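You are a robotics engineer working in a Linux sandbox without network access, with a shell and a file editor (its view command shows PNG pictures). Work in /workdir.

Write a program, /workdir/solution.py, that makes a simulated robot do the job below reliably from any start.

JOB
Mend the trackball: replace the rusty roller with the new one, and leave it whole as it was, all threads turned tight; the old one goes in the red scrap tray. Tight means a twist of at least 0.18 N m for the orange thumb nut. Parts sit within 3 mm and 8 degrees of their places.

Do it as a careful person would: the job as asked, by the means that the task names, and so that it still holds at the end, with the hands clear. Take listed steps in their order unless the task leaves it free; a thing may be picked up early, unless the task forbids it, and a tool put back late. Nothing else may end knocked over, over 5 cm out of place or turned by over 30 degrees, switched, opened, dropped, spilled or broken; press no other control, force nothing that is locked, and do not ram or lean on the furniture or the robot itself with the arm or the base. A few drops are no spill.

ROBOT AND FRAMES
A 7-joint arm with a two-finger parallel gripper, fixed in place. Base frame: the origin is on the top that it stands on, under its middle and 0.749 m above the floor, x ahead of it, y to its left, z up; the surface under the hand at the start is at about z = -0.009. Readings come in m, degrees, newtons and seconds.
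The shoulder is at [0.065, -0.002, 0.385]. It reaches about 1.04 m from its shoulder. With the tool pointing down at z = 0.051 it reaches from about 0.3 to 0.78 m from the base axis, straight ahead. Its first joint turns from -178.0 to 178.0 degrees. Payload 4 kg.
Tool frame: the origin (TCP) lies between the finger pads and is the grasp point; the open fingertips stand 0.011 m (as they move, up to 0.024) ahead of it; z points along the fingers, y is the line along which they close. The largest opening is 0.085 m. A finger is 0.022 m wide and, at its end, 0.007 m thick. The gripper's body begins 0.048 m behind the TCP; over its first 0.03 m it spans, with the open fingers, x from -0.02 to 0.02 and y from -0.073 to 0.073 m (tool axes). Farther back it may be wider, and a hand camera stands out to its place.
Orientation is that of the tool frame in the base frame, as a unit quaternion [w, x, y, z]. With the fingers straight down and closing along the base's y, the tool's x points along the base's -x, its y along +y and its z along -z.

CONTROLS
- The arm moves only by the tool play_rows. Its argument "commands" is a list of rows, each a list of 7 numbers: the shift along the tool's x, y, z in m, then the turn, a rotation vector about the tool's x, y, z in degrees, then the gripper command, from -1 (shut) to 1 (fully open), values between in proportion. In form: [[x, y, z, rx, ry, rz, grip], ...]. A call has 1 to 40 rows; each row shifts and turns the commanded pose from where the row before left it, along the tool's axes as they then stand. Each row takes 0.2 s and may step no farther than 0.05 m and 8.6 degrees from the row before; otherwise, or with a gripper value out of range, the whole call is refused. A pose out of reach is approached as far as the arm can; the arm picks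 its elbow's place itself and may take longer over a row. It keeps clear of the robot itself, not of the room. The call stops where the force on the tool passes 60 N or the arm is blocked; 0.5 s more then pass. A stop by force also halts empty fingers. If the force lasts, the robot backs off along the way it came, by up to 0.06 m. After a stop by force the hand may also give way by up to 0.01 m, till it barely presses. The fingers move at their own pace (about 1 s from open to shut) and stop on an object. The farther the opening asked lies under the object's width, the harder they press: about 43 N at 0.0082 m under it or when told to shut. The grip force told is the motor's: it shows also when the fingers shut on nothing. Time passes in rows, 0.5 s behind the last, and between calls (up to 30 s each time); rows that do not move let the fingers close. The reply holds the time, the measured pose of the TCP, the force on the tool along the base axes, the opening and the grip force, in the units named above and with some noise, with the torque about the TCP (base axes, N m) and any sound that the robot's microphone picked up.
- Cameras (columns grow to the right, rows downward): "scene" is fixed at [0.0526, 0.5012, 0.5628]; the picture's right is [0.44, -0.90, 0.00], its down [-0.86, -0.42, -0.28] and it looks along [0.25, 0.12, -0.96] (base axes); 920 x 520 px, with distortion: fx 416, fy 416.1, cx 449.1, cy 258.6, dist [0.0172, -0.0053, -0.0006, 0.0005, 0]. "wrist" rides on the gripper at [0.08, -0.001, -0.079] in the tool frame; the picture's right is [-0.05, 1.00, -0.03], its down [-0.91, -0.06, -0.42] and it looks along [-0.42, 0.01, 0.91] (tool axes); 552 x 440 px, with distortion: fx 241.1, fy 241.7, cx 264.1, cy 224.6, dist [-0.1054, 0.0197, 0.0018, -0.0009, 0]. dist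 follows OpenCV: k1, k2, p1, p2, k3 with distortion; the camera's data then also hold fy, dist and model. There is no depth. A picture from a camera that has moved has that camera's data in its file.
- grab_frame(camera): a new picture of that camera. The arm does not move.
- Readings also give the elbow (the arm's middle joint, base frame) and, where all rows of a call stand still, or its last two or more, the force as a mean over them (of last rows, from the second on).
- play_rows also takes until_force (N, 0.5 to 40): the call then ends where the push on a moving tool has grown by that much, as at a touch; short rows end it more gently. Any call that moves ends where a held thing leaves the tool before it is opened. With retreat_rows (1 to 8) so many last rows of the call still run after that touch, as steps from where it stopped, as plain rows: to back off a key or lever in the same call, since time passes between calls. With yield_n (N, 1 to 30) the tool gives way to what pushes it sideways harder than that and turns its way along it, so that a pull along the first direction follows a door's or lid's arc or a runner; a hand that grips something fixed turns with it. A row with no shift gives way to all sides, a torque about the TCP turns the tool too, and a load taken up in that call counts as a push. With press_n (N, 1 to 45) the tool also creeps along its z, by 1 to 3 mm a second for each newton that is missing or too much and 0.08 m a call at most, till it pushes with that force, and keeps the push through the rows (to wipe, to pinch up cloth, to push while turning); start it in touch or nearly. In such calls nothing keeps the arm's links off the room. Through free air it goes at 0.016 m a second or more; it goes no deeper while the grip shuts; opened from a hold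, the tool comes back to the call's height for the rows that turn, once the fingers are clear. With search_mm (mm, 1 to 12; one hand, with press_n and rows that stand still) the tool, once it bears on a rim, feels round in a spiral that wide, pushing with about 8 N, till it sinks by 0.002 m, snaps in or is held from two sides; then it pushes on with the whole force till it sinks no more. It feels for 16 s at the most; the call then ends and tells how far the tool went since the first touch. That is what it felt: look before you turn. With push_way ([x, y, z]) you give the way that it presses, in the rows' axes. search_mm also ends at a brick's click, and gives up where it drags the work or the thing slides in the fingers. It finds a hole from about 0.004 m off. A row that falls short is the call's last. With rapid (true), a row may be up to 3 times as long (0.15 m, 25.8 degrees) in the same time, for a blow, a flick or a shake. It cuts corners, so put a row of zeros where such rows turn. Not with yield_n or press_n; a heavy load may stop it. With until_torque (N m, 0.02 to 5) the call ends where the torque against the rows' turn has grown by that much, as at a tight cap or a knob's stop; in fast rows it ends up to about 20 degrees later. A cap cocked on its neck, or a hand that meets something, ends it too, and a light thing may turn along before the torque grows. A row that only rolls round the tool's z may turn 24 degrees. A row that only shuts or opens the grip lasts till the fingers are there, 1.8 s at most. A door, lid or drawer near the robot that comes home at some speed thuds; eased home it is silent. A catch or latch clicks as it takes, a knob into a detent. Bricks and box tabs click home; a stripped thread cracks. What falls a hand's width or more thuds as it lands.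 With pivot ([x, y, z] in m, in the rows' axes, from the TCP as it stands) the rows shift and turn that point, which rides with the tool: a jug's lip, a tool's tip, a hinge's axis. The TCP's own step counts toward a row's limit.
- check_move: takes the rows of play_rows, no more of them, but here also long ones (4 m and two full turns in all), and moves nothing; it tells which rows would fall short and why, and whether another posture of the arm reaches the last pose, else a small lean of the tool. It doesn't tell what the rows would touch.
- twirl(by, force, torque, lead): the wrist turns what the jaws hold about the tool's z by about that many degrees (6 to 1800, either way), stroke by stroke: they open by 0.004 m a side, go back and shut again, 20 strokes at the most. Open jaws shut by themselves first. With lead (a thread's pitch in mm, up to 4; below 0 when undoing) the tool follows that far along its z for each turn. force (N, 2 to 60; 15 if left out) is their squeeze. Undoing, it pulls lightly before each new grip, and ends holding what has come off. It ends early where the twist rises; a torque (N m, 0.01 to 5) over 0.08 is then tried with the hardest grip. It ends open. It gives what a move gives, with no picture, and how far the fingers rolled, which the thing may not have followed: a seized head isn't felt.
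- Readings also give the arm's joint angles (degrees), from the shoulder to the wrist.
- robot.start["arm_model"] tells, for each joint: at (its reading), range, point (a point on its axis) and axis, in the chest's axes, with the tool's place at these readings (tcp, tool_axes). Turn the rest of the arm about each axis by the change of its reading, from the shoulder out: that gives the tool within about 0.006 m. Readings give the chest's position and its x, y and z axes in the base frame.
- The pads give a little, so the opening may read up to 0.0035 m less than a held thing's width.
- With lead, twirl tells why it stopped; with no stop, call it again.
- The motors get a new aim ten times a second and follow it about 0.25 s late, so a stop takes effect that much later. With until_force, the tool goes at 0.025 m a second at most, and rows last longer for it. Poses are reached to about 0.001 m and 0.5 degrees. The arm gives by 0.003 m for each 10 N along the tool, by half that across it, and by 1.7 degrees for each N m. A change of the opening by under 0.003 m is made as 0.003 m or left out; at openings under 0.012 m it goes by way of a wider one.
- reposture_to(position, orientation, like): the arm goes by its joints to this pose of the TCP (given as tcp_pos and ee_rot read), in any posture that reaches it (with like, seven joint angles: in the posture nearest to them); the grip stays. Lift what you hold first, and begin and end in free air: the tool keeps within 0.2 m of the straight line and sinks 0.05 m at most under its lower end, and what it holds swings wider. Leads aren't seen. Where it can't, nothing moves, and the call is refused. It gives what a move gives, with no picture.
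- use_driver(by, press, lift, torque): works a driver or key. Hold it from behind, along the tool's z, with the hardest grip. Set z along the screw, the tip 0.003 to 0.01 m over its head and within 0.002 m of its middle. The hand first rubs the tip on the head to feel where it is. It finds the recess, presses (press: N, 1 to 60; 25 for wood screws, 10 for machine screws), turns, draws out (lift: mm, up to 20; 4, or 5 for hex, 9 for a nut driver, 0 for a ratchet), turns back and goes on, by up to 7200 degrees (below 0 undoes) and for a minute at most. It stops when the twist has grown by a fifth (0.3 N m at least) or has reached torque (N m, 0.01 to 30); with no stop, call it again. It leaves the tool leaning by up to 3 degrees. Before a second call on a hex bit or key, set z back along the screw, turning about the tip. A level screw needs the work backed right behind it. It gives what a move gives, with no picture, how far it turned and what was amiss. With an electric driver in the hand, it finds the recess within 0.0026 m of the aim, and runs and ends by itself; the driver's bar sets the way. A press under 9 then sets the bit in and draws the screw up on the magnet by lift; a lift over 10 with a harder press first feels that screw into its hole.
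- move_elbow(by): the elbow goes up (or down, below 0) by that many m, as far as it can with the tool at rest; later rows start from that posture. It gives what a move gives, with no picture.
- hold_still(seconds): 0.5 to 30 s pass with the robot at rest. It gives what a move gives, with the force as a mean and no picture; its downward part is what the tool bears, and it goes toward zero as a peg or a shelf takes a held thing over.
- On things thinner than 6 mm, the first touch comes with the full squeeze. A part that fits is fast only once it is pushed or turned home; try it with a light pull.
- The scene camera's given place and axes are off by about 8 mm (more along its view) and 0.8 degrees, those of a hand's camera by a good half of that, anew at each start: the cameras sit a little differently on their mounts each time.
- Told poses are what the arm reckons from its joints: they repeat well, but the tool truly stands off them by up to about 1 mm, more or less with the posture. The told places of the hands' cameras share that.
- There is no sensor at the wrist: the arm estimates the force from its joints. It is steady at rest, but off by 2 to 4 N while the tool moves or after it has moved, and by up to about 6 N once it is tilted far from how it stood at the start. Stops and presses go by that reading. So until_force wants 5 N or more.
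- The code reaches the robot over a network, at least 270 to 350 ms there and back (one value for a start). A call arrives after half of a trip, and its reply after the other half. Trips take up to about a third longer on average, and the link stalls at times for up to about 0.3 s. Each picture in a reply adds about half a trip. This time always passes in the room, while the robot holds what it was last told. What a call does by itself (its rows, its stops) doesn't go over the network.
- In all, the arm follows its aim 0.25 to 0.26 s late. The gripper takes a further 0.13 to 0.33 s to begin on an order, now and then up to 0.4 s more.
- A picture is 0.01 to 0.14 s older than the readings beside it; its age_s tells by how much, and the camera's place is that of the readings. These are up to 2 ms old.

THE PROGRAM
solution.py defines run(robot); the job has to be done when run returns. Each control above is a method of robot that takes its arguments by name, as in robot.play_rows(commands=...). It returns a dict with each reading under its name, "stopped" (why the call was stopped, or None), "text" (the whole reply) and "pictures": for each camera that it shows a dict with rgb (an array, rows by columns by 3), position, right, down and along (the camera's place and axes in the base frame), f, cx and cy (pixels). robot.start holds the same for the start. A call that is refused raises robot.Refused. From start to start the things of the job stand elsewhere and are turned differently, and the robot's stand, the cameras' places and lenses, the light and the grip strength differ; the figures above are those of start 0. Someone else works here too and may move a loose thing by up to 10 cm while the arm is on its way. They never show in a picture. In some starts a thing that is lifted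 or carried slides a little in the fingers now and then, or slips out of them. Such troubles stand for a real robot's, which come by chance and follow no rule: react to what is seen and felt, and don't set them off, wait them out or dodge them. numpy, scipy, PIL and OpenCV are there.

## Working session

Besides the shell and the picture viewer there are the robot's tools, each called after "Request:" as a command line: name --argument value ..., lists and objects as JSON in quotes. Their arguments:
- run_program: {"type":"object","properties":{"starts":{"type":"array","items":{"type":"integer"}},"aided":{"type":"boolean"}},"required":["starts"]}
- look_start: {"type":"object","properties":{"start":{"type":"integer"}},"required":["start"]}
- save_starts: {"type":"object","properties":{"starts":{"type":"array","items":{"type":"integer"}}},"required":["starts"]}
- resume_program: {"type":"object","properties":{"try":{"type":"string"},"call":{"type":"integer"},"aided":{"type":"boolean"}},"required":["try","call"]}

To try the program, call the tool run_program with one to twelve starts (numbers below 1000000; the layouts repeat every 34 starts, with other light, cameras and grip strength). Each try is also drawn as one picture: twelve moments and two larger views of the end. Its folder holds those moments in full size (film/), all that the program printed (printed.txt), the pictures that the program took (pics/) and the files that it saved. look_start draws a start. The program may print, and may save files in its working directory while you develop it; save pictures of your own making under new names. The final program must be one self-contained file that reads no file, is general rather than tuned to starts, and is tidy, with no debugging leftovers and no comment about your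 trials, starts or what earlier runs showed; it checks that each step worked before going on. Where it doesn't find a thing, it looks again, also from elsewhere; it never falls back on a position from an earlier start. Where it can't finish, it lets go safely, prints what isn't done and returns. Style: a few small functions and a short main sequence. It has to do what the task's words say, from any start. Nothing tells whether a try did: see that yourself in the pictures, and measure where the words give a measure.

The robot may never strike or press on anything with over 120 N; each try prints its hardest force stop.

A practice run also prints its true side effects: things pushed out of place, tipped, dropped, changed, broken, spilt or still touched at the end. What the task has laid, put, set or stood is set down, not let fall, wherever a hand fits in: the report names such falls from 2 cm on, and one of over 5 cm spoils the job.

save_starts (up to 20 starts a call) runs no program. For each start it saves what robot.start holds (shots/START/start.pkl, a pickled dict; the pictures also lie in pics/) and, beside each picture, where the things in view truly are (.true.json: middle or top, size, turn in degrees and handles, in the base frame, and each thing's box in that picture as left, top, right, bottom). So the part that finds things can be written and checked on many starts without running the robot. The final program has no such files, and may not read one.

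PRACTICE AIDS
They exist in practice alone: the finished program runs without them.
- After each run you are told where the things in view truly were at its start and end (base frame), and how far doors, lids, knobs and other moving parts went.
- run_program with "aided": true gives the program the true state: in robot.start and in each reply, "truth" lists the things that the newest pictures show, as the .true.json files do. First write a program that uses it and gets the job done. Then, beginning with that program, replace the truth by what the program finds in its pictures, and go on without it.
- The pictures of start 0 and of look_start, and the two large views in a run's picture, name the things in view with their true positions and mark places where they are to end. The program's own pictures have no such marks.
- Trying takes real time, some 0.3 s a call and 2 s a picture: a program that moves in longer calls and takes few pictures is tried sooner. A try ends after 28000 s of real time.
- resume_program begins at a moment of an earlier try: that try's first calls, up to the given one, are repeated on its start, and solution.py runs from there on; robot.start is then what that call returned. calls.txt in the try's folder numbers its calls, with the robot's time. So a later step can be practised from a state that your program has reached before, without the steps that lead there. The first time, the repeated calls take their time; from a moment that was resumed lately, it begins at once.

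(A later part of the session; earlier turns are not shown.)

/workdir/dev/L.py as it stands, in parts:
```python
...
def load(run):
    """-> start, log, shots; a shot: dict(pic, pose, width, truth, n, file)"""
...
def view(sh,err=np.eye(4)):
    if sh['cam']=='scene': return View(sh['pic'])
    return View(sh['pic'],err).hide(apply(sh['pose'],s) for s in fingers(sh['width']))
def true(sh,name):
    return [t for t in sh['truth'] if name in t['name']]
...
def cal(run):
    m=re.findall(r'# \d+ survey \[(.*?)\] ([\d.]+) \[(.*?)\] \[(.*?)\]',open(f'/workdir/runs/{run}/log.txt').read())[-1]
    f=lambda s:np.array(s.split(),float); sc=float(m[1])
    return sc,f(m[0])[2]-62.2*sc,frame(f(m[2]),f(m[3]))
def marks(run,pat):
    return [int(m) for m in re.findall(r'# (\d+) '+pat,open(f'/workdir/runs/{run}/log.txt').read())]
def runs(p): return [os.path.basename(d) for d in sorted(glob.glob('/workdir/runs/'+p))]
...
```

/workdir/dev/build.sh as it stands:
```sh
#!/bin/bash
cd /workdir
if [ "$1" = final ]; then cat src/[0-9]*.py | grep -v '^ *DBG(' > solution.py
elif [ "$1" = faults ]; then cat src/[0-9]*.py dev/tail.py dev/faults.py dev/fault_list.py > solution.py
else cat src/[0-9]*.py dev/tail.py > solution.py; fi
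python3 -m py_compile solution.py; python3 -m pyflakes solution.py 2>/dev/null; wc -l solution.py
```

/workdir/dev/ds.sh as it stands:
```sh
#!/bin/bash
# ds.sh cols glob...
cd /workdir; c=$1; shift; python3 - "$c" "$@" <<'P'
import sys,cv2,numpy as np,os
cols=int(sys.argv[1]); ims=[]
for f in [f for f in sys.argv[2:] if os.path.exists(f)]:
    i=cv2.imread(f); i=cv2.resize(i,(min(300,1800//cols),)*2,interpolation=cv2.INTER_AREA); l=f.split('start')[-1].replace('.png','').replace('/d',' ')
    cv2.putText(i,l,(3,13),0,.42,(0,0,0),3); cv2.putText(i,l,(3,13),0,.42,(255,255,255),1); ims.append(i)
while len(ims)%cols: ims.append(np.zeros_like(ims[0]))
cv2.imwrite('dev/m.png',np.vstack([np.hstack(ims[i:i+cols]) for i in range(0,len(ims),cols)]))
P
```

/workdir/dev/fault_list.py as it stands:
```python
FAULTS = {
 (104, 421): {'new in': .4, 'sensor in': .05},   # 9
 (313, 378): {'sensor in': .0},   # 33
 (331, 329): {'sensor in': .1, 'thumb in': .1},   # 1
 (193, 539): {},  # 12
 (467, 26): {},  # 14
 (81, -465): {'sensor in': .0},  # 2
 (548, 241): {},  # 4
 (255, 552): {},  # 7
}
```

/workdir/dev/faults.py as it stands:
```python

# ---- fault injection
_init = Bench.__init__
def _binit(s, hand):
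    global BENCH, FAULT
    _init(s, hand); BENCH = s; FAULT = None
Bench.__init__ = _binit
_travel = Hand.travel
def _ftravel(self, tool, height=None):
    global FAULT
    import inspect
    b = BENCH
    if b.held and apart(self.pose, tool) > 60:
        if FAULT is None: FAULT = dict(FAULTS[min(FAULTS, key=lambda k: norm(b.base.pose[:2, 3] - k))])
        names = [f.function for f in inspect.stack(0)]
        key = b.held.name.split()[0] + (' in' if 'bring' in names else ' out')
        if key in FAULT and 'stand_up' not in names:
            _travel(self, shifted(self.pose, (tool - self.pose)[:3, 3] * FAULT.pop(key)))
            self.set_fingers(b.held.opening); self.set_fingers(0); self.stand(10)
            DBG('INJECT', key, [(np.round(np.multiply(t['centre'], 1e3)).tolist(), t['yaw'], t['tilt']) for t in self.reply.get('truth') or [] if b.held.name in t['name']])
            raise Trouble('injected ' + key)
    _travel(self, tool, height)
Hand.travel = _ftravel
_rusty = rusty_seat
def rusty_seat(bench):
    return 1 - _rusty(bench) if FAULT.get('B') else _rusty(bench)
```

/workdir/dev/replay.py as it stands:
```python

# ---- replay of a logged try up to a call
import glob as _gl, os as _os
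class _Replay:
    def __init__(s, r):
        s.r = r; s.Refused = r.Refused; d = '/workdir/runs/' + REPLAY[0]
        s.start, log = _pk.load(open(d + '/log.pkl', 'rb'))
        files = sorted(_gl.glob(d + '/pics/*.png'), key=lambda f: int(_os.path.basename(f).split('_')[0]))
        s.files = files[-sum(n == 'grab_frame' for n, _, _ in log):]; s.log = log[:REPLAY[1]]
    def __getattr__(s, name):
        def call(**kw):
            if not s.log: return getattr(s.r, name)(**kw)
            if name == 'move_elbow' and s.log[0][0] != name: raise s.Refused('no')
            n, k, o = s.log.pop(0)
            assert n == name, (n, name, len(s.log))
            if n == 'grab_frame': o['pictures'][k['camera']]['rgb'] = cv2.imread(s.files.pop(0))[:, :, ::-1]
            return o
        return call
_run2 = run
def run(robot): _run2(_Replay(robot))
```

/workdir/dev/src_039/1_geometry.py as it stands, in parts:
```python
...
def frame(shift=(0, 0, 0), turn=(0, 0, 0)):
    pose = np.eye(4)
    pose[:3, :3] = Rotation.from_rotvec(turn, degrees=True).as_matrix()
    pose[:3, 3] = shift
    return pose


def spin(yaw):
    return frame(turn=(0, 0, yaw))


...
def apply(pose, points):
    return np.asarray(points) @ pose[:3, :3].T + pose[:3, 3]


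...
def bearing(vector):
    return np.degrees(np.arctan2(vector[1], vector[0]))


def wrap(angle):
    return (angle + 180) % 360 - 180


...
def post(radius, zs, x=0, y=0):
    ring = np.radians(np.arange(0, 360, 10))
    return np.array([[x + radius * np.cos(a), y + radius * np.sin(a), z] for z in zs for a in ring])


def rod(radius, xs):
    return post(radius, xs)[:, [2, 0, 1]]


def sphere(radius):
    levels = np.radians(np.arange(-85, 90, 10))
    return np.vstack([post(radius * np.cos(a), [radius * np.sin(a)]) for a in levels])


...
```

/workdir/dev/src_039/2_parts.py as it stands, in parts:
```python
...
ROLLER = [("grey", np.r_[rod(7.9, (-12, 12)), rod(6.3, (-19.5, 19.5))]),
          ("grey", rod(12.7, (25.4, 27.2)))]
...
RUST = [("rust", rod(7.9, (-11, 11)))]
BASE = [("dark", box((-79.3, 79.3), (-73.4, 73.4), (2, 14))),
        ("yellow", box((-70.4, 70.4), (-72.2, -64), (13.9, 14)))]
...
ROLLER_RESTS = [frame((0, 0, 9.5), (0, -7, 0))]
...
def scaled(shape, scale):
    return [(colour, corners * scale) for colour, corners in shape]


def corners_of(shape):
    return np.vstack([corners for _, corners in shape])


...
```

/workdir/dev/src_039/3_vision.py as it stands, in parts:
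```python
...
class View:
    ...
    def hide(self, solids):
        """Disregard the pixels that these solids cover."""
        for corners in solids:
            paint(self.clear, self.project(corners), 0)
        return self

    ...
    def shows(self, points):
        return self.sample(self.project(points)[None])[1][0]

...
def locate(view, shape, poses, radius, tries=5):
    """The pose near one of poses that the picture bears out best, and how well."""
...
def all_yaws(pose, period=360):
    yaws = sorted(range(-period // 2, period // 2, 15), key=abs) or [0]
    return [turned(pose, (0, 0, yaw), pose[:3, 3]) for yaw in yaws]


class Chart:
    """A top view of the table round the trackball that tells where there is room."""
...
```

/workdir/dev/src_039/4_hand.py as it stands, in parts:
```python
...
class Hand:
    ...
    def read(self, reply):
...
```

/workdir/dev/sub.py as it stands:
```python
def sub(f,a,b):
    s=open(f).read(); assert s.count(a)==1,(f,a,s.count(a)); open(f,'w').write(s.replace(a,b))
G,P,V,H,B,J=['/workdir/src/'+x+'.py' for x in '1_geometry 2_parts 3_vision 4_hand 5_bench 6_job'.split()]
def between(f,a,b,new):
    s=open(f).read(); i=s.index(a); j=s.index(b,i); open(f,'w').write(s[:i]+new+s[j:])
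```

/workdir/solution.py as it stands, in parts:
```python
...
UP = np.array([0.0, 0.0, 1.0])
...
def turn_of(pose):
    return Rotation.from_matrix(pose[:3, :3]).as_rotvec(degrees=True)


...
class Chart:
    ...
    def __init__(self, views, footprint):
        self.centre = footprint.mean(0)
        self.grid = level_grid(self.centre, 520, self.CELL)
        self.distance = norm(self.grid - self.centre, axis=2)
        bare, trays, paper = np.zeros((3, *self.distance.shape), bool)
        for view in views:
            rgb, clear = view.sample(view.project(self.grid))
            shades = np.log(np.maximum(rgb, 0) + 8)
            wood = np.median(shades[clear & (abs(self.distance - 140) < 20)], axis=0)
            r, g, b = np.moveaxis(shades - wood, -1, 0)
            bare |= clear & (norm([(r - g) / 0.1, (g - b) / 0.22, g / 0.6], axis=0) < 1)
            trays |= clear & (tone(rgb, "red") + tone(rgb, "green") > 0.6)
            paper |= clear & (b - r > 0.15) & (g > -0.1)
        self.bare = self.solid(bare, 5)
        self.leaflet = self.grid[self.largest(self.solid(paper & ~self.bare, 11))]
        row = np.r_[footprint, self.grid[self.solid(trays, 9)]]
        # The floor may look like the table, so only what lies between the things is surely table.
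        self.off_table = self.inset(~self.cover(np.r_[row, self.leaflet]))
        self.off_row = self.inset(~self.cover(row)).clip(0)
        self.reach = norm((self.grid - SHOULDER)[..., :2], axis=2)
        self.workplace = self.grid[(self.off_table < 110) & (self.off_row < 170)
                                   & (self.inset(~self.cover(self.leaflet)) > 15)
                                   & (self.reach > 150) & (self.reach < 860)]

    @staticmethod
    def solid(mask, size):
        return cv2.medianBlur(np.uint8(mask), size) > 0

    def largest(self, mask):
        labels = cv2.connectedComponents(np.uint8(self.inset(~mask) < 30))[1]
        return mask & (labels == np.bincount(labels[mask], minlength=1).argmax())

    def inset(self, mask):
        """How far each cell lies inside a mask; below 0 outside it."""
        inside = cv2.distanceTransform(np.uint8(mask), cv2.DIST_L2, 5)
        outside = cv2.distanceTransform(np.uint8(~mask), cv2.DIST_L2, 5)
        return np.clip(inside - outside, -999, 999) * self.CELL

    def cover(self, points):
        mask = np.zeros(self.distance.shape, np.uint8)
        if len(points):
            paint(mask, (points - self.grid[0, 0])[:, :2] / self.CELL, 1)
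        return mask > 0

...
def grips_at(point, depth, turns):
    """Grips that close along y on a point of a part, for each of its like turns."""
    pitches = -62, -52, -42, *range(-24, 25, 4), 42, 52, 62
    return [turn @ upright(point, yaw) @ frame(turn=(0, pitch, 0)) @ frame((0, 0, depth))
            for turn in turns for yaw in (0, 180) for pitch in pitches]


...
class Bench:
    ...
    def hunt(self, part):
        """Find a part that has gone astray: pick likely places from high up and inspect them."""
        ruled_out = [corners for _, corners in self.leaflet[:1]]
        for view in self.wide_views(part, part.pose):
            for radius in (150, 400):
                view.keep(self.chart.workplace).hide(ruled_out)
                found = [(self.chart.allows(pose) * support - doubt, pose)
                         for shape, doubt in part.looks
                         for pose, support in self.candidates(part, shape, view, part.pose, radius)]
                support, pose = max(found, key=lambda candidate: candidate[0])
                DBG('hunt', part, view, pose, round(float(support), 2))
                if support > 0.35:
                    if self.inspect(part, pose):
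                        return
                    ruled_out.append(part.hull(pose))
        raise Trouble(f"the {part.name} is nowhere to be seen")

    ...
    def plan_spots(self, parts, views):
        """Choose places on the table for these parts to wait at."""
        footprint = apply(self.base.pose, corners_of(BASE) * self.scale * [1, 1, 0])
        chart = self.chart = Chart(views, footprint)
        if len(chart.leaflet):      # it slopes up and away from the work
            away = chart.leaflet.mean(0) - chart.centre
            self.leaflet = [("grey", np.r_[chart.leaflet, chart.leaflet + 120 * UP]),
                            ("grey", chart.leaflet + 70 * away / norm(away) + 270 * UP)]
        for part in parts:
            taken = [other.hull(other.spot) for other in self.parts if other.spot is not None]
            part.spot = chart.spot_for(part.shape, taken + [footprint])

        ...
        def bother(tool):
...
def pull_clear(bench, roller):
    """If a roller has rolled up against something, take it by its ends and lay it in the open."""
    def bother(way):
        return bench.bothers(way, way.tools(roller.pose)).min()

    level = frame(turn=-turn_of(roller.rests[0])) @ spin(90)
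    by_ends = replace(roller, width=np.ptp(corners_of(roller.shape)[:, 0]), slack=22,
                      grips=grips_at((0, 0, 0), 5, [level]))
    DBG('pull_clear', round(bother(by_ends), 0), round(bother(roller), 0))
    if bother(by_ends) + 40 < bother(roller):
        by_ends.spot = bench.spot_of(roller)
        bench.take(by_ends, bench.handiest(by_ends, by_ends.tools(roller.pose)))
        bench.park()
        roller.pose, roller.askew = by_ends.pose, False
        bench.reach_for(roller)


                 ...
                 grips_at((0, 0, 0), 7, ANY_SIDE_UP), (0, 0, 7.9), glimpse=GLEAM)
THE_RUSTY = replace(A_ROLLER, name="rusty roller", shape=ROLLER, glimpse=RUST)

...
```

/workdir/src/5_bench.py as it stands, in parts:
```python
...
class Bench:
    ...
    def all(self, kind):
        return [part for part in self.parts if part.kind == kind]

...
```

```bash
cd /workdir && sed -n '/TROUBLE a move ended/,$p' runs/040_start2049/log.txt | grep -v "camera\|raise_elbow\|rise<\|wide_views\|<inspect\|hunt\|set_fingers<reach" | cut -c1-210 | head -64
```

```text
  # 189 TROUBLE a move ended early (stopped in row 5: the held thing left the tool; the commanded pose is now the measured one) 
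  # 189 STEP scrap rusty roller 
190 t582 play<set_fingers<free_hand<attempt 1  [124.0, 450.8, 140.8] F [-2.68, -0.37, -0.13] T -0.03 w28.8 j [63, 44, -29, 103, 31, 40, 24]
  # 197 inspect rusty roller 0.47 up [0.12 0.   0.99] at [139.1, 538.1, 6.8] y-49 err [1.1, 13.1, 3.8] dy-29 tilt140
  # 197 inspect rusty roller 0.64 up [0.12 0.   0.99] at [129.4, 529.1, 7.4] y157 err [-8.6, 4.1, 4.4] dy177 tilt140
  # 197 pull_clear 0.0 210.0 
  # 201 spot_for 40 
  # 201 handiest rusty roller 0 lean 0 roll -15 
202 t644 play<travel<take<pull_clear 23  [132.1, 527.5, 141.6] F [0.5, -0.8, -0.8] T -0.04 w70.0 j [76, 48, -11, 87, 11, 46, -23]
203 t649 play<settle<take<pull_clear 4 {'until_force': 15} [133.5, 527.7, 50.2] F [-1.5, 0.7, -0.8] T -0.16 w70.0 j [77, 57, -9, 88, 12, 36, -24]
204 t652 play<feel<take<pull_clear<lift_out 10 {'until_force': 12} [133.5, 528.6, 23.8] F [-1.1, -0.2, 1.8] T -0.04 w70.0 j [78, 60, -8, 87, 13, 34, -25]
205 t654 play<set_fingers<take<pull_clear 1  [135.9, 532.3, 37.7] F [-1.12, -0.17, 8.39] T -0.23 w2.8 j [77, 59, -8, 88, 13, 34, -25] stopped in row 1: the held thing left the tool; the commanded pose is now th
206 t656 play<set_fingers<take<pull_clear 1  [135.4, 532.5, 35.5] F [1.04, -2.21, 1.56] T -0.05 w69.6 j [77, 59, -8, 88, 13, 34, -25]
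  # 206 TROUBLE the fingers missed the rusty roller 
  # 206 STEP scrap rusty roller 
  # 208 handiest rusty roller 210 lean 1 roll 75 
209 t664 play<travel<find<reach_for 17  [133.0, 528.1, 141.1] F [-0.95, -1.26, -0.52] T -0.16 w60.8 j [64, 52, -33, 86, 34, 52, 49]
  # 210 spot rusty roller 0.5 at [186.3, 637.9, 7.4] y128 err [70.3, 158.9, -108.6] dy61 tilt134
  # 216 inspect rusty roller 0.33 up [0.12 0.   0.99] at [110.0, 499.5, 6.1] y133 err [-53.0, 20.5, -110.9] dy-136 tilt134
  # 216 inspect rusty roller 0.18 up [0.12 0.   0.99] at [202.7, 345.7, 25.2] y111 err [39.7, -133.3, -91.8] dy-158 tilt134
  # 220 inspect rusty roller 0.24 up [0.12 0.   0.99] at [357.4, 192.5, -9.7] y-87 err [5.4, -132.5, -125.7] dy33 tilt134
  # 220 inspect rusty roller 0.23 up [-0.61  0.01  0.79] at [267.1, 302.9, 63.5] y158 err [-84.9, -22.1, -52.5] dy-82 tilt134
  # 226 inspect rusty roller 0.35 up [0.12 0.   0.99] at [104.4, 574.7, -2.4] y-60 err [113.4, 16.7, -118.4] dy10 tilt135
  # 226 inspect rusty roller 0.31 up [0.12 0.   0.99] at [-11.1, 511.8, 1.6] y-150 err [-2.1, -46.2, -114.4] dy-80 tilt135
  # 230 inspect rusty roller 0.26 up [0.12 0.   0.99] at [-137.6, 666.2, 31.6] y100 err [-185.6, 81.2, 29.6] dy108 tilt172
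  # 230 inspect rusty roller 0.49 up [ 0.37 -0.    0.93] at [-224.9, 762.6, 2.3] y-6 err [-272.9, 177.6, 0.3] dy2 tilt172
  # 236 inspect rusty roller 0.39 up [0.12 0.   0.99] at [89.4, 546.5, -2.4] y41 err [41.4, -38.5, -4.4] dy49 tilt172
  # 236 inspect rusty roller 0.69 up [0.12 0.   0.99] at [38.8, 587.2, 5.8] y172 err [-9.2, 2.2, 3.8] dy180 tilt172
  # 236 pull_clear 8.0 155.0 
  # 236 handiest rusty roller 8 lean 0 roll -10 
237 t850 play<travel<take<pull_clear 14  [43.2, 587.0, 141.7] F [-0.6, -1.7, -0.1] T -0.22 w69.6 j [85, 54, -14, 74, 14, 54, -20]
238 t855 play<settle<take<pull_clear 4 {'until_force': 15} [41.8, 586.6, 48.3] F [-0.7, -2.2, 0.4] T -0.07 w69.6 j [85, 63, -12, 74, 15, 45, -20]
239 t857 play<settle<take<pull_clear 2  [42.4, 586.6, 48.8] F [-1.3, -0.2, 0.3] T -0.13 w69.6 j [86, 62, -12, 74, 15, 45, -21]
240 t860 play<feel<take<pull_clear<lift_out 10 {'until_force': 12} [42.7, 587.0, 22.2] F [-0.1, -0.2, 1.2] T -0.03 w69.6 j [86, 65, -12, 74, 16, 42, -20]
241 t862 play<set_fingers<take<pull_clear 1  [43.2, 592.9, 33.6] F [-0.15, -1.43, 9.19] T -0.07 w2.4 j [85, 64, -12, 74, 16, 42, -20] stopped in row 1: the held thing left the tool; the commanded pose is now th
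242 t864 play<set_fingers<take<pull_clear 1  [43.2, 592.8, 34.4] F [-0.15, 0.19, -0.69] T -0.07 w69.2 j [85, 64, -12, 74, 16, 42, -20]
  # 242 TROUBLE the fingers missed the rusty roller 
  # 242 STEP scrap rusty roller 
  # 244 handiest rusty roller 155 lean 21 roll 80 
245 t872 play<travel<find<reach_for 19  [45.2, 591.9, 141.3] F [-1.76, -0.23, -3.29] T 0.02 w60.4 j [77, 74, -37, 38, 24, 92, 74]
  # 246 spot rusty roller 0.56 at [98.6, 529.1, 5.8] y123 err [58.6, -5.9, -128.2] dy39 tilt163
  # 246 handiest rusty roller 200 lean 5 roll 37 
247 t878 play<travel<find<reach_for 13  [99.4, 526.9, 142.7] F [-1.49, -0.85, -1.72] T -0.2 w60.4 j [75, 51, -21, 83, 24, 55, 18] heard: thud
  # 248 spot rusty roller 0.46 at [100.1, 531.1, 5.8] y125 err [85.1, 31.1, 4.8] dy-80 tilt156
  # 254 inspect rusty roller 0.56 up [0.12 0.   0.99] at [15.4, 500.8, 3.0] y-154 err [0.4, 0.8, 2.0] dy1 tilt156
  # 254 pull_clear 6.0 164.0 
  # 254 handiest rusty roller 6 lean 0 roll 21 
255 t916 play<travel<take<pull_clear 18  [18.4, 502.5, 140.9] F [-0.9, 0.6, 0.3] T -0.13 w69.2 j [83, 46, -18, 93, 19, 44, 5]
256 t921 play<settle<take<pull_clear 4 {'until_force': 15} [18.5, 502.5, 45.3] F [0.9, -1.2, 0.0] T -0.17 w69.2 j [86, 56, -15, 94, 23, 33, 2]
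257 t923 play<feel<take<pull_clear<lift_out 9 {'until_force': 12} [18.6, 502.8, 18.8] F [-0.4, -1.8, 1.8] T 0.06 w69.2 j [86, 59, -13, 94, 24, 30, 2]
258 t926 play<set_fingers<take<pull_clear 1  [18.6, 502.8, 19.1] F [-0.39, -1.89, 2.07] T 0.06 w48.8 j [87, 59, -13, 94, 24, 30, 2]
  # 258 handiest rusty roller 1 lean 0 roll -102 
259 t932 play<travel<set_down<park 27  [-11.0, 346.0, 140.7] F [-0.17, -0.62, -1.11] T -0.03 w47.6 j [100, 33, -2, 124, 3, 23, -104]
  # 260 grasp rusty roller [0.  0.  1.2] [-0.  0.  0.] 0.22 0.23 at [-11.4, 349.9, 123.4] y90 err [0.6, 3.9, 1.4] dy0 tilt157
261 t938 play<settle<lower<set_down 4 {'until_force': 15} [-11.5, 345.5, 49.3] F [-0.4, -1.8, -0.7] T -0.08 w47.6 j [101, 47, 0, 125, 3, 8, -104]
262 t942 play<feel<lower<set_down<park 22 {'until_force': 7} [-12.0, 346.4, 22.3] F [0.6, -0.6, 1.2] T -0.13 w47.6 j [101, 52, 0, 124, 2, 4, -104] stopped in row 17: the force on the tool changed by as much as 
  # 262 lower rusty roller [-0.4  0.2  4.7] 
263 t943 play<spring<set_down<park<pull_clear 1  [-12.4, 346.2, 22.4] F [-0.7, 0.0, 2.8] T -0.1 w47.6 j [101, 52, 0, 124, 2, 5, -104]
264 t945 play<set_fingers<release<set_down 1  [-11.6, 346.2, 20.5] F [-1.57, -0.86, 1.39] T -0.1 w69.6 j [101, 52, 0, 124, 2, 4, -104]
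265 t946 play<release<set_down<park 3  [-12.0, 346.0, 46.5] F [-1.1, -1.1, -1.1] T -0.18 w69.6 j [101, 48, -1, 124, 2, 8, -103]
  # 267 handiest rusty roller 168 lean 10 roll -10 
268 t954 play<travel<find<reach_for 18  [-9.5, 347.2, 141.1] F [-1.17, -0.16, -0.74] T -0.07 w60.4 j [66, 40, -38, 123, 30, 27, -33]
  # 269 spot rusty roller 0.67 at [-13.6, 346.0, 1.5] y90 err [-0.6, 0.0, 0.5] dy-0 tilt156
  # 269 handiest rusty roller 170 lean 10 roll -11 
```

```bash
cd /workdir && cat > dev/t_leaf.py <<'E'
exec(open('/workdir/dev/L.py').read())
st,log,shots=load('040_start2049') if 0 else (None,pickle.load(open('/workdir/runs/040_start2049/log.pkl','rb'))[1],None)
last=None
for i,(n,k,o) in enumerate(log,1):
    for t in o.get('truth') or []:
        if 'leaflet' in t['name'] and t['centre']!=last: last=t['centre']; print(i,last,[log[j][2].get('tcp_pos') for j in range(i-3,i)])
done=set()
for run in runs('0[23]*')[::-1]:
    lay=int(run.split('start')[1])%34
    if lay in done: continue
    try: st,log,shots=load(run); sc,tz,err=cal(run)
    except Exception: continue
    A=[t for _,_,o in log for t in (o.get('truth') or []) if 'centre' in t]
    T=[t for t in A if 'leaflet' in t['name']]; Bs=[t for t in A if t['name']=='trackball base']
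    if not T: continue
    done.add(lay)
    hi=[s for s in shots if s['cam']=='wrist' and s['pose'][2,3]>250][:2]
    bp=frame((*np.multiply(Bs[0]['centre'][:2],1e3),tz),(0,0,Bs[0]['yaw']))
    c=Chart([view(s,err) for s in hi],apply(bp,corners_of(BASE)*sc*[1,1,0]))
    if not len(c.leaflet): print(lay,'none'); continue
    ways=post(1,[0]); ways=np.array([spin(a)[:3,0] for a in range(0,360,3)])
    D=(c.leaflet-c.centre)@ways.T; front=D.min(0)
    k=(front*(D<front+20).sum(0)).argmax()
    n=spin(T[0]['yaw']+90)[:3,0]; d=(np.multiply(T[0]['centre'],1e3)-c.centre)@n
    if d<0: n,d=-n,-d
    print(lay,'dang %.0f'%wrap(bearing(ways[k])-bearing(n)),'front %.0f true %.0f'%(front[k],d-96),end=' | ')
E
python3 dev/t_leaf.py
```

```text
1 [-0.162, 0.473, 0.124] [[0.0831, 0.7493, 0.1417], None, None]
228 [-0.181, 0.476, 0.124] [None, [-0.1533, 0.6877, 0.1428], None]
229 [-0.2, 0.483, 0.124] [[-0.1533, 0.6877, 0.1428], None, [-0.1816, 0.6784, 0.1416]]
33 dang -1 front 235 true 236 | 14 dang -1 front 173 true 174 | 12 dang 1 front 148 true 148 | 9 dang -1 front 196 true 194 | 7 dang -1 front 257 true 254 | 4 dang 0 front 214 true 213 | 2 dang 1 front 188 true 189 | 1 dang 0 front 297 true 296 | 21 dang 1 front 182 true 184 | 8 dang -2 front 267 true 266 | 0 dang -1 front 192 true 191 | 32 dang -1 front 322 true 320 | 31 dang -1 front 142 true 141 | 28 dang -1 front 287 true 282 | 27 dang 1 front 165 true 169 | 26 dang 0 front 272 true 268 | 25 dang -1 front 281 true 280 | 24 dang 0 front 275 true 274 | 23 dang -0 front 149 true 149 | 22 dang 0 front 312 true 306 | 20 dang 1 front 153 true 153 | 19 dang 0 front 253 true 250 | 18 dang 0 front 232 true 231 | 17 dang 1 front 304 true 300 | 16 dang 1 front 207 true 208 | 15 dang 0 front 263 true 261 | 5 dang -2 front 156 true 157 |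 10 dang 0 front 314 true 311 | 11 dang 1 front 280 true 281 | 6 dang 1 front 288 true 285 | 13 dang -1 front 299 true 299 | 3 dang -1 front 253 true 253 | 30 dang 0 front 201 true 197 | 29 dang 0 front 192 true 189 | 
```

```bash
cd /workdir && cat > /tmp/e.py <<'E'
exec(open('dev/sub.py').read())
sub(V,'''        self.bare = self.solid(bare, 5)
        self.leaflet = self.grid[self.largest(self.solid(paper & ~self.bare, 11))]
''','''        bare = self.solid(bare, 5)
        self.leaflet = self.grid[self.largest(self.solid(paper & ~bare, 11))]
        self.uphill, front = self.front_of(self.leaflet - self.centre)
        before_leaflet = front - (self.grid - self.centre) @ self.uphill
        self.bare = bare & (before_leaflet > 0)
''')
sub(V,'''                                   & (self.inset(~self.cover(self.leaflet)) > 15)
                                   & (self.reach > 150) & (self.reach < 860)]

''','''                                   & (before_leaflet > 10) & (self.reach > 150) & (self.reach < 860)]

    @staticmethod
    def front_of(points):
        """The direction and distance of the long edge that these points turn toward the origin."""
        ways = np.array([spin(yaw)[:3, 0] for yaw in range(0, 360, 3)])
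        depths = points @ ways.T
        fronts = depths.min(0, initial=999)
        best = (fronts * (depths < fronts + 20).sum(0)).argmax()
        return ways[best], fronts[best]

''')
sub(V,'''        self.workplace = self.grid[(self.off_table < 110) & (self.off_row < 170)
                                   & (before_leaflet > 10) & (self.reach > 150) & (self.reach < 860)]
''','''        near_the_work = (self.off_table < 110) & (self.off_row < 170) & (before_leaflet > 10)
        self.workplace = self.grid[near_the_work & (self.reach > 150) & (self.reach < 860)]
''')
sub(B,'''            away = chart.leaflet.mean(0) - chart.centre
            self.leaflet = [("grey", np.r_[chart.leaflet, chart.leaflet + 120 * UP]),
                            ("grey", chart.leaflet + 70 * away / norm(away) + 270 * UP)]
''','''            self.leaflet = [("grey", chart.leaflet + 70 * UP + depth * (chart.uphill + 1.4 * UP))
                            for depth in range(0, 160, 35)]
''')
sub(B,"ruled_out = [corners for _, corners in self.leaflet[:1]]","ruled_out = []")
sub(J,'''    level = frame(turn=-turn_of(roller.rests[0])) @ spin(90)
    by_ends = replace(roller, width=np.ptp(corners_of(roller.shape)[:, 0]), slack=22,
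                      grips=grips_at((0, 0, 0), 5, [level]))
''','''    rest, = roller.rests
    depth = 6 + min(roller.pose[2, 3] - rest[2, 3] - bench.table, 3)    # or it would pop out
    by_ends = replace(roller, width=np.ptp(corners_of(roller.shape)[:, 0]), slack=22,
                      grips=grips_at((0, 0, 0), depth, [frame(turn=-turn_of(rest)) @ spin(90)]))
''')
sub(J,"bother(by_ends) + 40 <","bother(by_ends) + 100 <")
E
python3 /tmp/e.py && dev/build.sh && cat dev/replay.py >> solution.py && cat >> solution.py <<'E'
REPLAY = ('039_start2049', 189)
def put_in(*a): raise SystemError('enough')
E
grep -n "INJECT\|TROUBLE" runs/037_start2042/log.txt | head -4; grep -l "in the way at the \(new\|rusty\) roller" runs/03*/log.txt
```

```text
1595 solution.py
238:  # 173 INJECT rusty out [([142.0, -396.0, 9.0], 136.0, 8)] 
239:  # 173 TROUBLE injected rusty out 
255:  # 184 TROUBLE something is in the way at the rusty roller 
272:  # 196 TROUBLE something is in the way at the rusty roller 
runs/036_start2054/log.txt
runs/037_start2041/log.txt
runs/037_start2042/log.txt
runs/037_start2044/log.txt
runs/037_start2052/log.txt
runs/039_start2049/log.txt
```

Request:
resume_program --try "039_start2049" --call 189 --aided true

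```text
start 2049: the program ran to its end; ended at 560 s after 0 calls; force stops 0; side effects: none; picture: runs/041_start2049/film.png
truly, at the start (base frame, m): trackball base middle [0.104, 0.421, 0.029], turned 135.0 degrees; new roller middle [0.216, 0.197, 0.012], turned 96.0 degrees; red ball middle [0.104, 0.421, 0.046], turned 135.0 degrees; trackball cover middle [0.104, 0.421, 0.06], turned 135.0 degrees; orange thumb nut middle [0.146, 0.379, 0.062], turned 135.0 degrees; orange thumb nut middle [0.063, 0.462, 0.062], turned 135.0 degrees; scrap top [0.106, 0.775, -0.004], turned 93.0 degrees; trackball leaflet middle [-0.162, 0.473, 0.124], turned 91.0 degrees
truly, at the end (base frame, m): trackball base middle [0.104, 0.421, 0.029], turned 135.0 degrees; new roller middle [0.216, 0.197, 0.012], turned 96.0 degrees; steel roller middle [0.123, 0.397, 0.024], turned -135.0 degrees; idler roller middle [0.075, 0.42, 0.024], turned 90.0 degrees; red ball middle [0.17, 0.587, 0.02], turned 119.0 degrees; trackball cover middle [0.171, 0.589, 0.002], turned -46.0 degrees; optical sensor middle [0.021, 0.573, 0.008], turned 90.0 degrees; optical sensor middle [0.099, 0.374, 0.031], turned -135.0 degrees; orange thumb nut middle [0.216, 0.329, -0.001], turned 98.0 degrees; orange thumb nut middle [-0.007, 0.512, -0.001], turned 45.0 degrees; rusty roller middle [0.138, 0.525, 0.003], turned -20.0 degrees; scrap top [0.106, 0.775, -0.004], turned 93.0 degrees; trackball leaflet middle [-0.162, 0.473, 0.124], turned 91.0 degrees; spares tray middle [0.176, 0.189, 0.003], turned 96.0 degrees; red scrap tray middle [0.106, 0.775, 0.006], turned 93.0 degrees
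take_off, try 1: a move ended early (stopped in row 20: the force on the tool changed by as much as was asked; the commanded pose now lies on the row's line, as far along as the tool got)
CRASH AssertionError(('play_rows', 'grab_frame', 124)) [('check_grasp', 1081), ('look', 745), ('call', 1554), ('call', 1610)]
calls 64 real 6 cpu 6
```

```bash
cd /workdir && sed -i 's/self.bare = bare & (before_leaflet > 0)/self.bare = bare/' solution.py && cat > dev/t_rep.py <<'E'
import os,sys; sys.path.insert(0,'/workdir'); os.makedirs('/tmp/rep',exist_ok=True); os.chdir('/tmp/rep')
import solution
class R:
    class Refused(Exception): pass
if len(sys.argv)>1: solution.REPLAY=(sys.argv[1],int(sys.argv[2]))
solution.run(R())
E
python3 dev/t_rep.py | cut -c1-150; python3 dev/t_rep.py 037_start2042 170 | cut -c1-150; sed -n '/^16[89] /p;/^17[0-4] /p' runs/037_start2042/log.txt | cut -c1-150
```

```text
scrap, try 1: a move ended early (stopped in row 5: the held thing left the tool; the commanded pose is now the measured one)
CRASH AttributeError("'R' object has no attribute 'play_rows'") [('follow', 659), ('play', 651), ('call', 1554), ('call', 1607)]
calls 189 real 20 cpu 21
CRASH AttributeError("'R' object has no attribute 'grab_frame'") [('look_for', 872), ('look', 745), ('call', 1554), ('call', 1607)]
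calls 170 real 21 cpu 21
168 t486 play<set_fingers<take<lift_out 1  [101.3, -444.7, 47.8] F [-0.63, -0.05, 0.11] T 0.09 w15.1 j [-96, 53, -17, 106, 33, 26, 9]
169 t488 play<lift_out<scrap<attempt 5  [101.4, -444.2, 62.5] F [-0.4, 0.9, -2.1] T -0.04 w15.1 j [-97, 51, -18, 106, 32, 28, 10]
170 t491 play<travel<_ftravel<find 11  [66.9, -320.8, 148.8] F [-0.31, 0.57, -0.71] T -0.04 w15.1 j [-107, 32, -24, 129, 31, 25, 11]
171 t493 play<set_fingers<_ftravel<find 1  [66.9, -320.9, 148.8] F [-0.39, 0.1, -0.18] T -0.04 w28.1 j [-107, 32, -24, 129, 31, 25, 11]
172 t494 play<set_fingers<_ftravel<find 1  [66.9, -320.9, 148.8] F [-0.43, 0.13, -0.03] T -0.04 w0.0 j [-107, 32, -24, 129, 31, 25, 11]
173 t497 play<_ftravel<find<scrap 10  [66.9, -320.8, 148.8] F [-0.44, 0.15, -0.05] T -0.04 w0.0 j [-107, 32, -24, 129, 31, 25, 11]
174 t499 play<set_fingers<free_hand<attempt 1  [66.9, -320.8, 148.8] F [-0.42, 0.15, -0.07] T -0.04 w28.8 j [-107, 32, -24, 129, 31, 25, 11]
```

Request:
resume_program --try "039_start2049" --call 189 --aided true

```text
start 2049: the program ran to its end; ended at 795 s after 61 calls; force stops 0; side effects: none; picture: runs/042_start2049/film.png
truly, at the start (base frame, m): trackball base middle [0.104, 0.421, 0.029], turned 135.0 degrees; new roller middle [0.216, 0.197, 0.012], turned 96.0 degrees; red ball middle [0.104, 0.421, 0.046], turned 135.0 degrees; trackball cover middle [0.104, 0.421, 0.06], turned 135.0 degrees; orange thumb nut middle [0.146, 0.379, 0.062], turned 135.0 degrees; orange thumb nut middle [0.063, 0.462, 0.062], turned 135.0 degrees; scrap top [0.106, 0.775, -0.004], turned 93.0 degrees; trackball leaflet middle [-0.162, 0.473, 0.124], turned 91.0 degrees
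truly, at the end (base frame, m): trackball base middle [0.104, 0.417, 0.029], turned 135.0 degrees; new roller middle [0.216, 0.197, 0.012], turned 96.0 degrees; steel roller middle [0.123, 0.393, 0.024], turned -135.0 degrees; idler roller middle [0.075, 0.417, 0.024], turned 90.0 degrees; red ball middle [0.173, 0.6, 0.02], turned 121.0 degrees; trackball cover middle [0.171, 0.595, 0.002], turned -49.0 degrees; optical sensor middle [0.021, 0.573, 0.008], turned 90.0 degrees; optical sensor middle [0.099, 0.37, 0.031], turned -135.0 degrees; orange thumb nut middle [0.216, 0.329, -0.001], turned 98.0 degrees; orange thumb nut middle [-0.007, 0.512, -0.001], turned 45.0 degrees; rusty roller middle [0.084, 0.75, 0.006], turned -87.0 degrees; scrap top [0.106, 0.775, -0.004], turned 93.0 degrees; red scrap tray middle [0.106, 0.775, 0.006], turned 93.0 degrees; orange lead plug middle [-0.229, 0.766, -0.003], turned 92.0 degrees; orange lead plug middle [-0.23, 0.806, -0.003], turned 92.0 degrees; yellow lead plug middle [-0.229, 0.828, -0.003], turned 92.0 degrees
scrap, try 1: a move ended early (stopped in row 5: the held thing left the tool; the commanded pose is now the measured one)
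scrap, try 2: the fingers missed the rusty roller
CRASH SystemError('enough') [('run', 1538), ('swap_roller', 1519), ('attempt', 1470), ('put_in', 1617)]
calls 250 real 233 cpu 75
```

```bash
cd /workdir && sed -n '/TROUBLE a move ended/,$p' runs/042_start2049/log.txt | grep -v "camera\|raise_elbow\|rise<\|wide_views\|<inspect\|hunt\|set_fingers<reach\|travel" | sed 's/ j \[[^]]*\]//' | cut -c1-170 | head -40; dev/ds.sh 3 $(ls runs/042_start2049/d2*rusty* | head -3)
```

```text
  # 189 TROUBLE a move ended early (stopped in row 5: the held thing left the tool; the commanded pose is now the measured one) 
  # 189 STEP scrap rusty roller 
190 t583 play<set_fingers<free_hand<attempt 1  [124.0, 450.8, 140.8] F [-2.69, -0.37, -0.14] T -0.03 w28.8
  # 197 inspect rusty roller 0.44 up [0.12 0.   0.99] at [126.5, 513.4, 3.7] y132 err [-11.5, -11.6, 0.7] dy152 tilt140
  # 197 inspect rusty roller 0.7 up [0.12 0.   0.99] at [129.3, 529.1, 7.5] y157 err [-8.7, 4.1, 4.5] dy177 tilt140
  # 197 pull_clear 26.0 210.0 
  # 201 spot_for 40 
  # 201 handiest rusty roller 26 lean 20 roll -15 
203 t648 play<settle<take<pull_clear 4 {'until_force': 15} [138.6, 541.1, 47.5] F [-1.0, 0.0, -2.0] T -0.05 w70.0
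204 t651 play<feel<take<pull_clear<lift_out 11 {'until_force': 12} [135.0, 531.2, 18.5] F [-0.6, -0.5, -0.4] T -0.08 w70.0
205 t654 play<set_fingers<take<pull_clear 1  [136.2, 538.1, 33.0] F [-0.12, -0.14, 7.14] T -0.3 w2.4 stopped in row 1: the held thing left the tool; the commanded pose is
206 t656 play<set_fingers<take<pull_clear 1  [136.3, 537.7, 32.6] F [-0.24, -1.8, -0.25] T -0.26 w69.2
  # 206 TROUBLE the fingers missed the rusty roller 
  # 206 STEP scrap rusty roller 
  # 209 handiest rusty roller 210 lean 1 roll 75 
  # 211 spot rusty roller 0.45 at [103.9, 497.5, 7.5] y136 err [-10.1, -34.5, 5.5] dy158 tilt103
  # 217 inspect rusty roller 0.43 up [0.12 0.   0.99] at [104.1, 497.2, 6.9] y133 err [-9.9, -34.8, 4.9] dy155 tilt103
  # 217 inspect rusty roller 0.7 up [0.12 0.   0.99] at [106.5, 536.0, 5.0] y157 err [-7.5, 4.0, 3.0] dy179 tilt103
  # 217 pull_clear 6.0 235.0 
  # 217 handiest rusty roller 6 lean 0 roll -18 
219 t717 play<settle<take<pull_clear 4 {'until_force': 15} [110.0, 534.4, 48.1] F [-0.6, -1.7, 0.3] T -0.11 w69.2
220 t720 play<feel<take<pull_clear<lift_out 11 {'until_force': 12} [109.8, 534.5, 17.6] F [-0.6, -1.3, 0.8] T -0.16 w69.2
221 t723 play<set_fingers<take<pull_clear 1  [110.1, 535.3, 17.9] F [-0.36, -1.36, 2.69] T -0.31 w48.8
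  # 221 handiest rusty roller 1 lean 0 roll -87 
  # 223 grasp rusty roller [-0.  -0.   5.6] [-0.  0. -0.] 0.0 0.13 at [-12.4, 349.2, 122.4] y105 err [-1.4, 4.2, -2.6] dy-180 tilt112
224 t734 play<settle<lower<set_down 4 {'until_force': 15} [-11.4, 346.3, 46.5] F [-2.2, -1.2, -0.6] T -0.1 w48.8
225 t738 play<feel<lower<set_down<park 23 {'until_force': 7} [-11.9, 346.7, 17.7] F [0.0, -0.1, 1.2] T 0.1 w48.8 stopped in row 17: the force on the tool changed by as mu
  # 225 lower rusty roller [-0.6  0.3  3.3] 
226 t739 play<spring<set_down<park<pull_clear 1  [-11.9, 346.9, 17.7] F [0.1, -0.5, 2.5] T 0.06 w48.8
227 t741 play<set_fingers<release<set_down 1  [-11.7, 346.6, 16.3] F [0.0, -0.52, 1.61] T -0.03 w69.2
228 t742 play<release<set_down<park 3  [-11.8, 345.7, 41.1] F [-0.3, -2.5, -1.6] T -0.33 w69.2
  # 230 handiest rusty roller 14 lean 10 roll 4 
  # 232 spot rusty roller 0.61 at [-12.7, 347.1, 1.5] y-75 err [-0.7, 1.1, 0.5] dy0 tilt112
  # 232 handiest rusty roller 15 lean 10 roll 3 
234 t760 play<settle<take<lift_out 4 {'until_force': 15} [-5.1, 351.5, 46.5] F [-0.4, 0.5, 0.9] T -0.08 w29.2
235 t761 play<settle<take<lift_out 2  [-6.4, 352.6, 47.1] F [0.0, 0.2, 1.3] T -0.1 w29.2
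236 t762 play<settle<take<lift_out 2  [-5.5, 351.9, 47.0] F [-1.1, 0.0, 0.4] T -0.1 w29.2
237 t765 play<feel<take<lift_out<scrap 10 {'until_force': 12} [-10.4, 351.4, 18.2] F [0.1, -0.1, 2.1] T -0.11 w29.2
238 t767 play<set_fingers<take<lift_out 1  [-10.4, 351.3, 18.0] F [0.61, 0.04, 3.62] T -0.12 w16.0
239 t769 play<lift_out<scrap<attempt 5  [-10.9, 351.3, 32.3] F [-1.2, -1.1, -1.6] T -0.25 w16.0
```

View /workdir/dev/m.png

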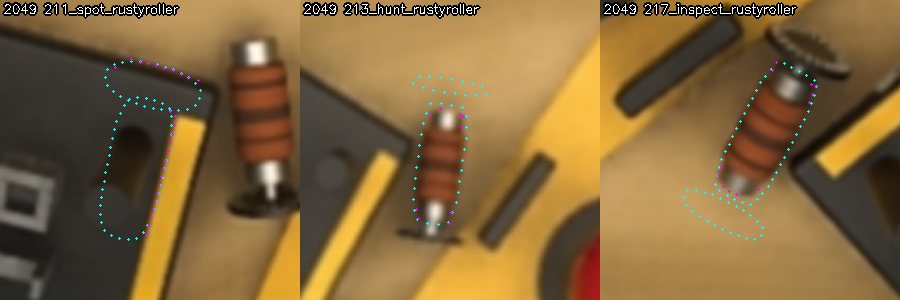

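```bash
cd /workdir && cat > dev/t_rusty.py <<'E'
exec(open('/workdir/dev/L.py').read())
from multiprocessing import Pool
WHEEL=ROLLER[1:]
SH={'old':ROLLER,'rust+wheel':RUST+WHEEL,'rust+ends+wheel':RUST+[("grey",rod(6.3,(-19.5,-13))),("grey",rod(6.3,(13,19.5)))]+WHEEL,
    'rust+dark':RUST+[("dark",WHEEL[0][1])],'rust+all':RUST+ROLLER}
def one(run):
    try: st,log,shots=load(run); sc,tz,err=cal(run)
    except Exception: return []
    ns=set(marks(run,'(?:inspect|hunt|spot) rusty'))|set(marks(run,'spot scrap')[-1:])
    out=[];seen=[]
    for s in shots:
        if s['n'] in ns and s['truth'] and true(s,'rusty'):
            t=true(s,'rusty')[0]; c=np.multiply(t['centre'],1e3)
            if sum(norm(c-k)<5 for k in seen)>=2 or c[2]>60: continue
            seen.append(c); v=view(s,err); row=[]
            if not v.shows(c[None]).all(): continue
            for name,shape in SH.items():
                shape=scaled(shape,sc)
                g=frame((c[0]+20,c[1]-15,c[2]-10.2),(0,0,t['yaw']+100))@ROLLER_RESTS[0]
                p,sup=locate(v,shape,all_yaws(g),70)
                ok=norm(apply(p,(3.85,0,0))[:2]-c[:2])<5.5 and abs(wrap(bearing(p[:,0])-t['yaw']))<20
                v2=view(s,err).hide([sphere(33)+c])
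                row.append((ok,sup,locate(v2,shape,all_yaws(g),130)[1]))
            out.append((run,s['n'],s['n'] in marks(run,'spot scrap'),row))
    return out
with Pool(2) as P: R=sum(P.map(one,runs('02[2-9]*')+runs('03[679]*')),[])
for tray in (False,True):
  A=np.array([r[3] for r in R if r[2]==tray],float); print('tray',tray,len(A))
  for i,n in enumerate(SH):
    ok=A[:,i,0]>0; print(' ',n,'ok',ok.sum(),'ok&>.5',(ok&(A[:,i,1]>.5)).sum(),'wrong&>.5',(~ok&(A[:,i,1]>.5)).sum(),'sup',np.percentile(A[ok,i,1],[10,50]) if ok.any() else '','false',np.percentile(A[:,i,2],[50,90,100]))
E
time python3 dev/t_rusty.py
```

```text
tray False 41
  old ok 13 ok&>.5 12 wrong&>.5 5 sup [0.65 0.76] false [0.45 0.52 0.56]
  rust+wheel ok 25 ok&>.5 18 wrong&>.5 10 sup [0.45 0.72] false [0.44 0.55 0.65]
  rust+ends+wheel ok 25 ok&>.5 17 wrong&>.5 1 sup [0.33 0.71] false [0.3  0.45 0.5 ]
  rust+dark ok 26 ok&>.5 24 wrong&>.5 14 sup [0.57 0.75] false [0.47 0.61 0.64]
  rust+all ok 20 ok&>.5 17 wrong&>.5 0 sup [0.5  0.61] false [0.33 0.42 0.5 ]
tray True 60
  old ok 56 ok&>.5 56 wrong&>.5 0 sup [0.69 0.8 ] false [0.36 0.5  1.  ]
  rust+wheel ok 28 ok&>.5 22 wrong&>.5 4 sup [0.47 0.59] false [0.45 0.55 0.65]
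  rust+ends+wheel ok 38 ok&>.5 31 wrong&>.5 0 sup [0.49 0.59] false [0.23 0.33 0.43]
  rust+dark ok 18 ok&>.5 18 wrong&>.5 13 sup [0.54 0.7 ] false [0.51 0.63 0.75]
  rust+all ok 54 ok&>.5 53 wrong&>.5 0 sup [0.51 0.58] false [0.28 0.41 0.61]
real	6m14.315s
user	11m37.406s
sys	0m3.556s
```

```bash
cd /workdir && cat > /tmp/e.py <<'E'
exec(open('dev/sub.py').read())
sub(J,'name="rusty roller", shape=ROLLER,','name="rusty roller", shape=RUST + ROLLER,')
sub(J,"bench.table, 3)    # or it would pop out","bench.table, 6)    # held high, it pops out")
E
python3 /tmp/e.py && cat > dev/fault_list.py <<'E'
FAULTS = {
 (104, 421): {'rusty out': .3, 'new in': .5},   # 9
 (313, 378): {'rusty out': .35, 'new in': .45},   # 33
 (331, 329): {'rusty out': .3, 'new in': .08},   # 1
 (193, 539): {'rusty out': .1, 'new in': .6},  # 12
 (467, 26): {'rusty out': .15, 'new in': .5},  # 14
 (81, -465): {'rusty out': .6, 'new in': .6},  # 2
 (548, 241): {'rusty out': .25, 'new in': .5},  # 4
 (255, 552): {'rusty out': .3, 'new in': .5},  # 7
}
E
dev/build.sh faults && cat >> solution.py <<'E'
def plug_in(*a): raise SystemError('enough')
E
```

```text
1631 solution.py
```

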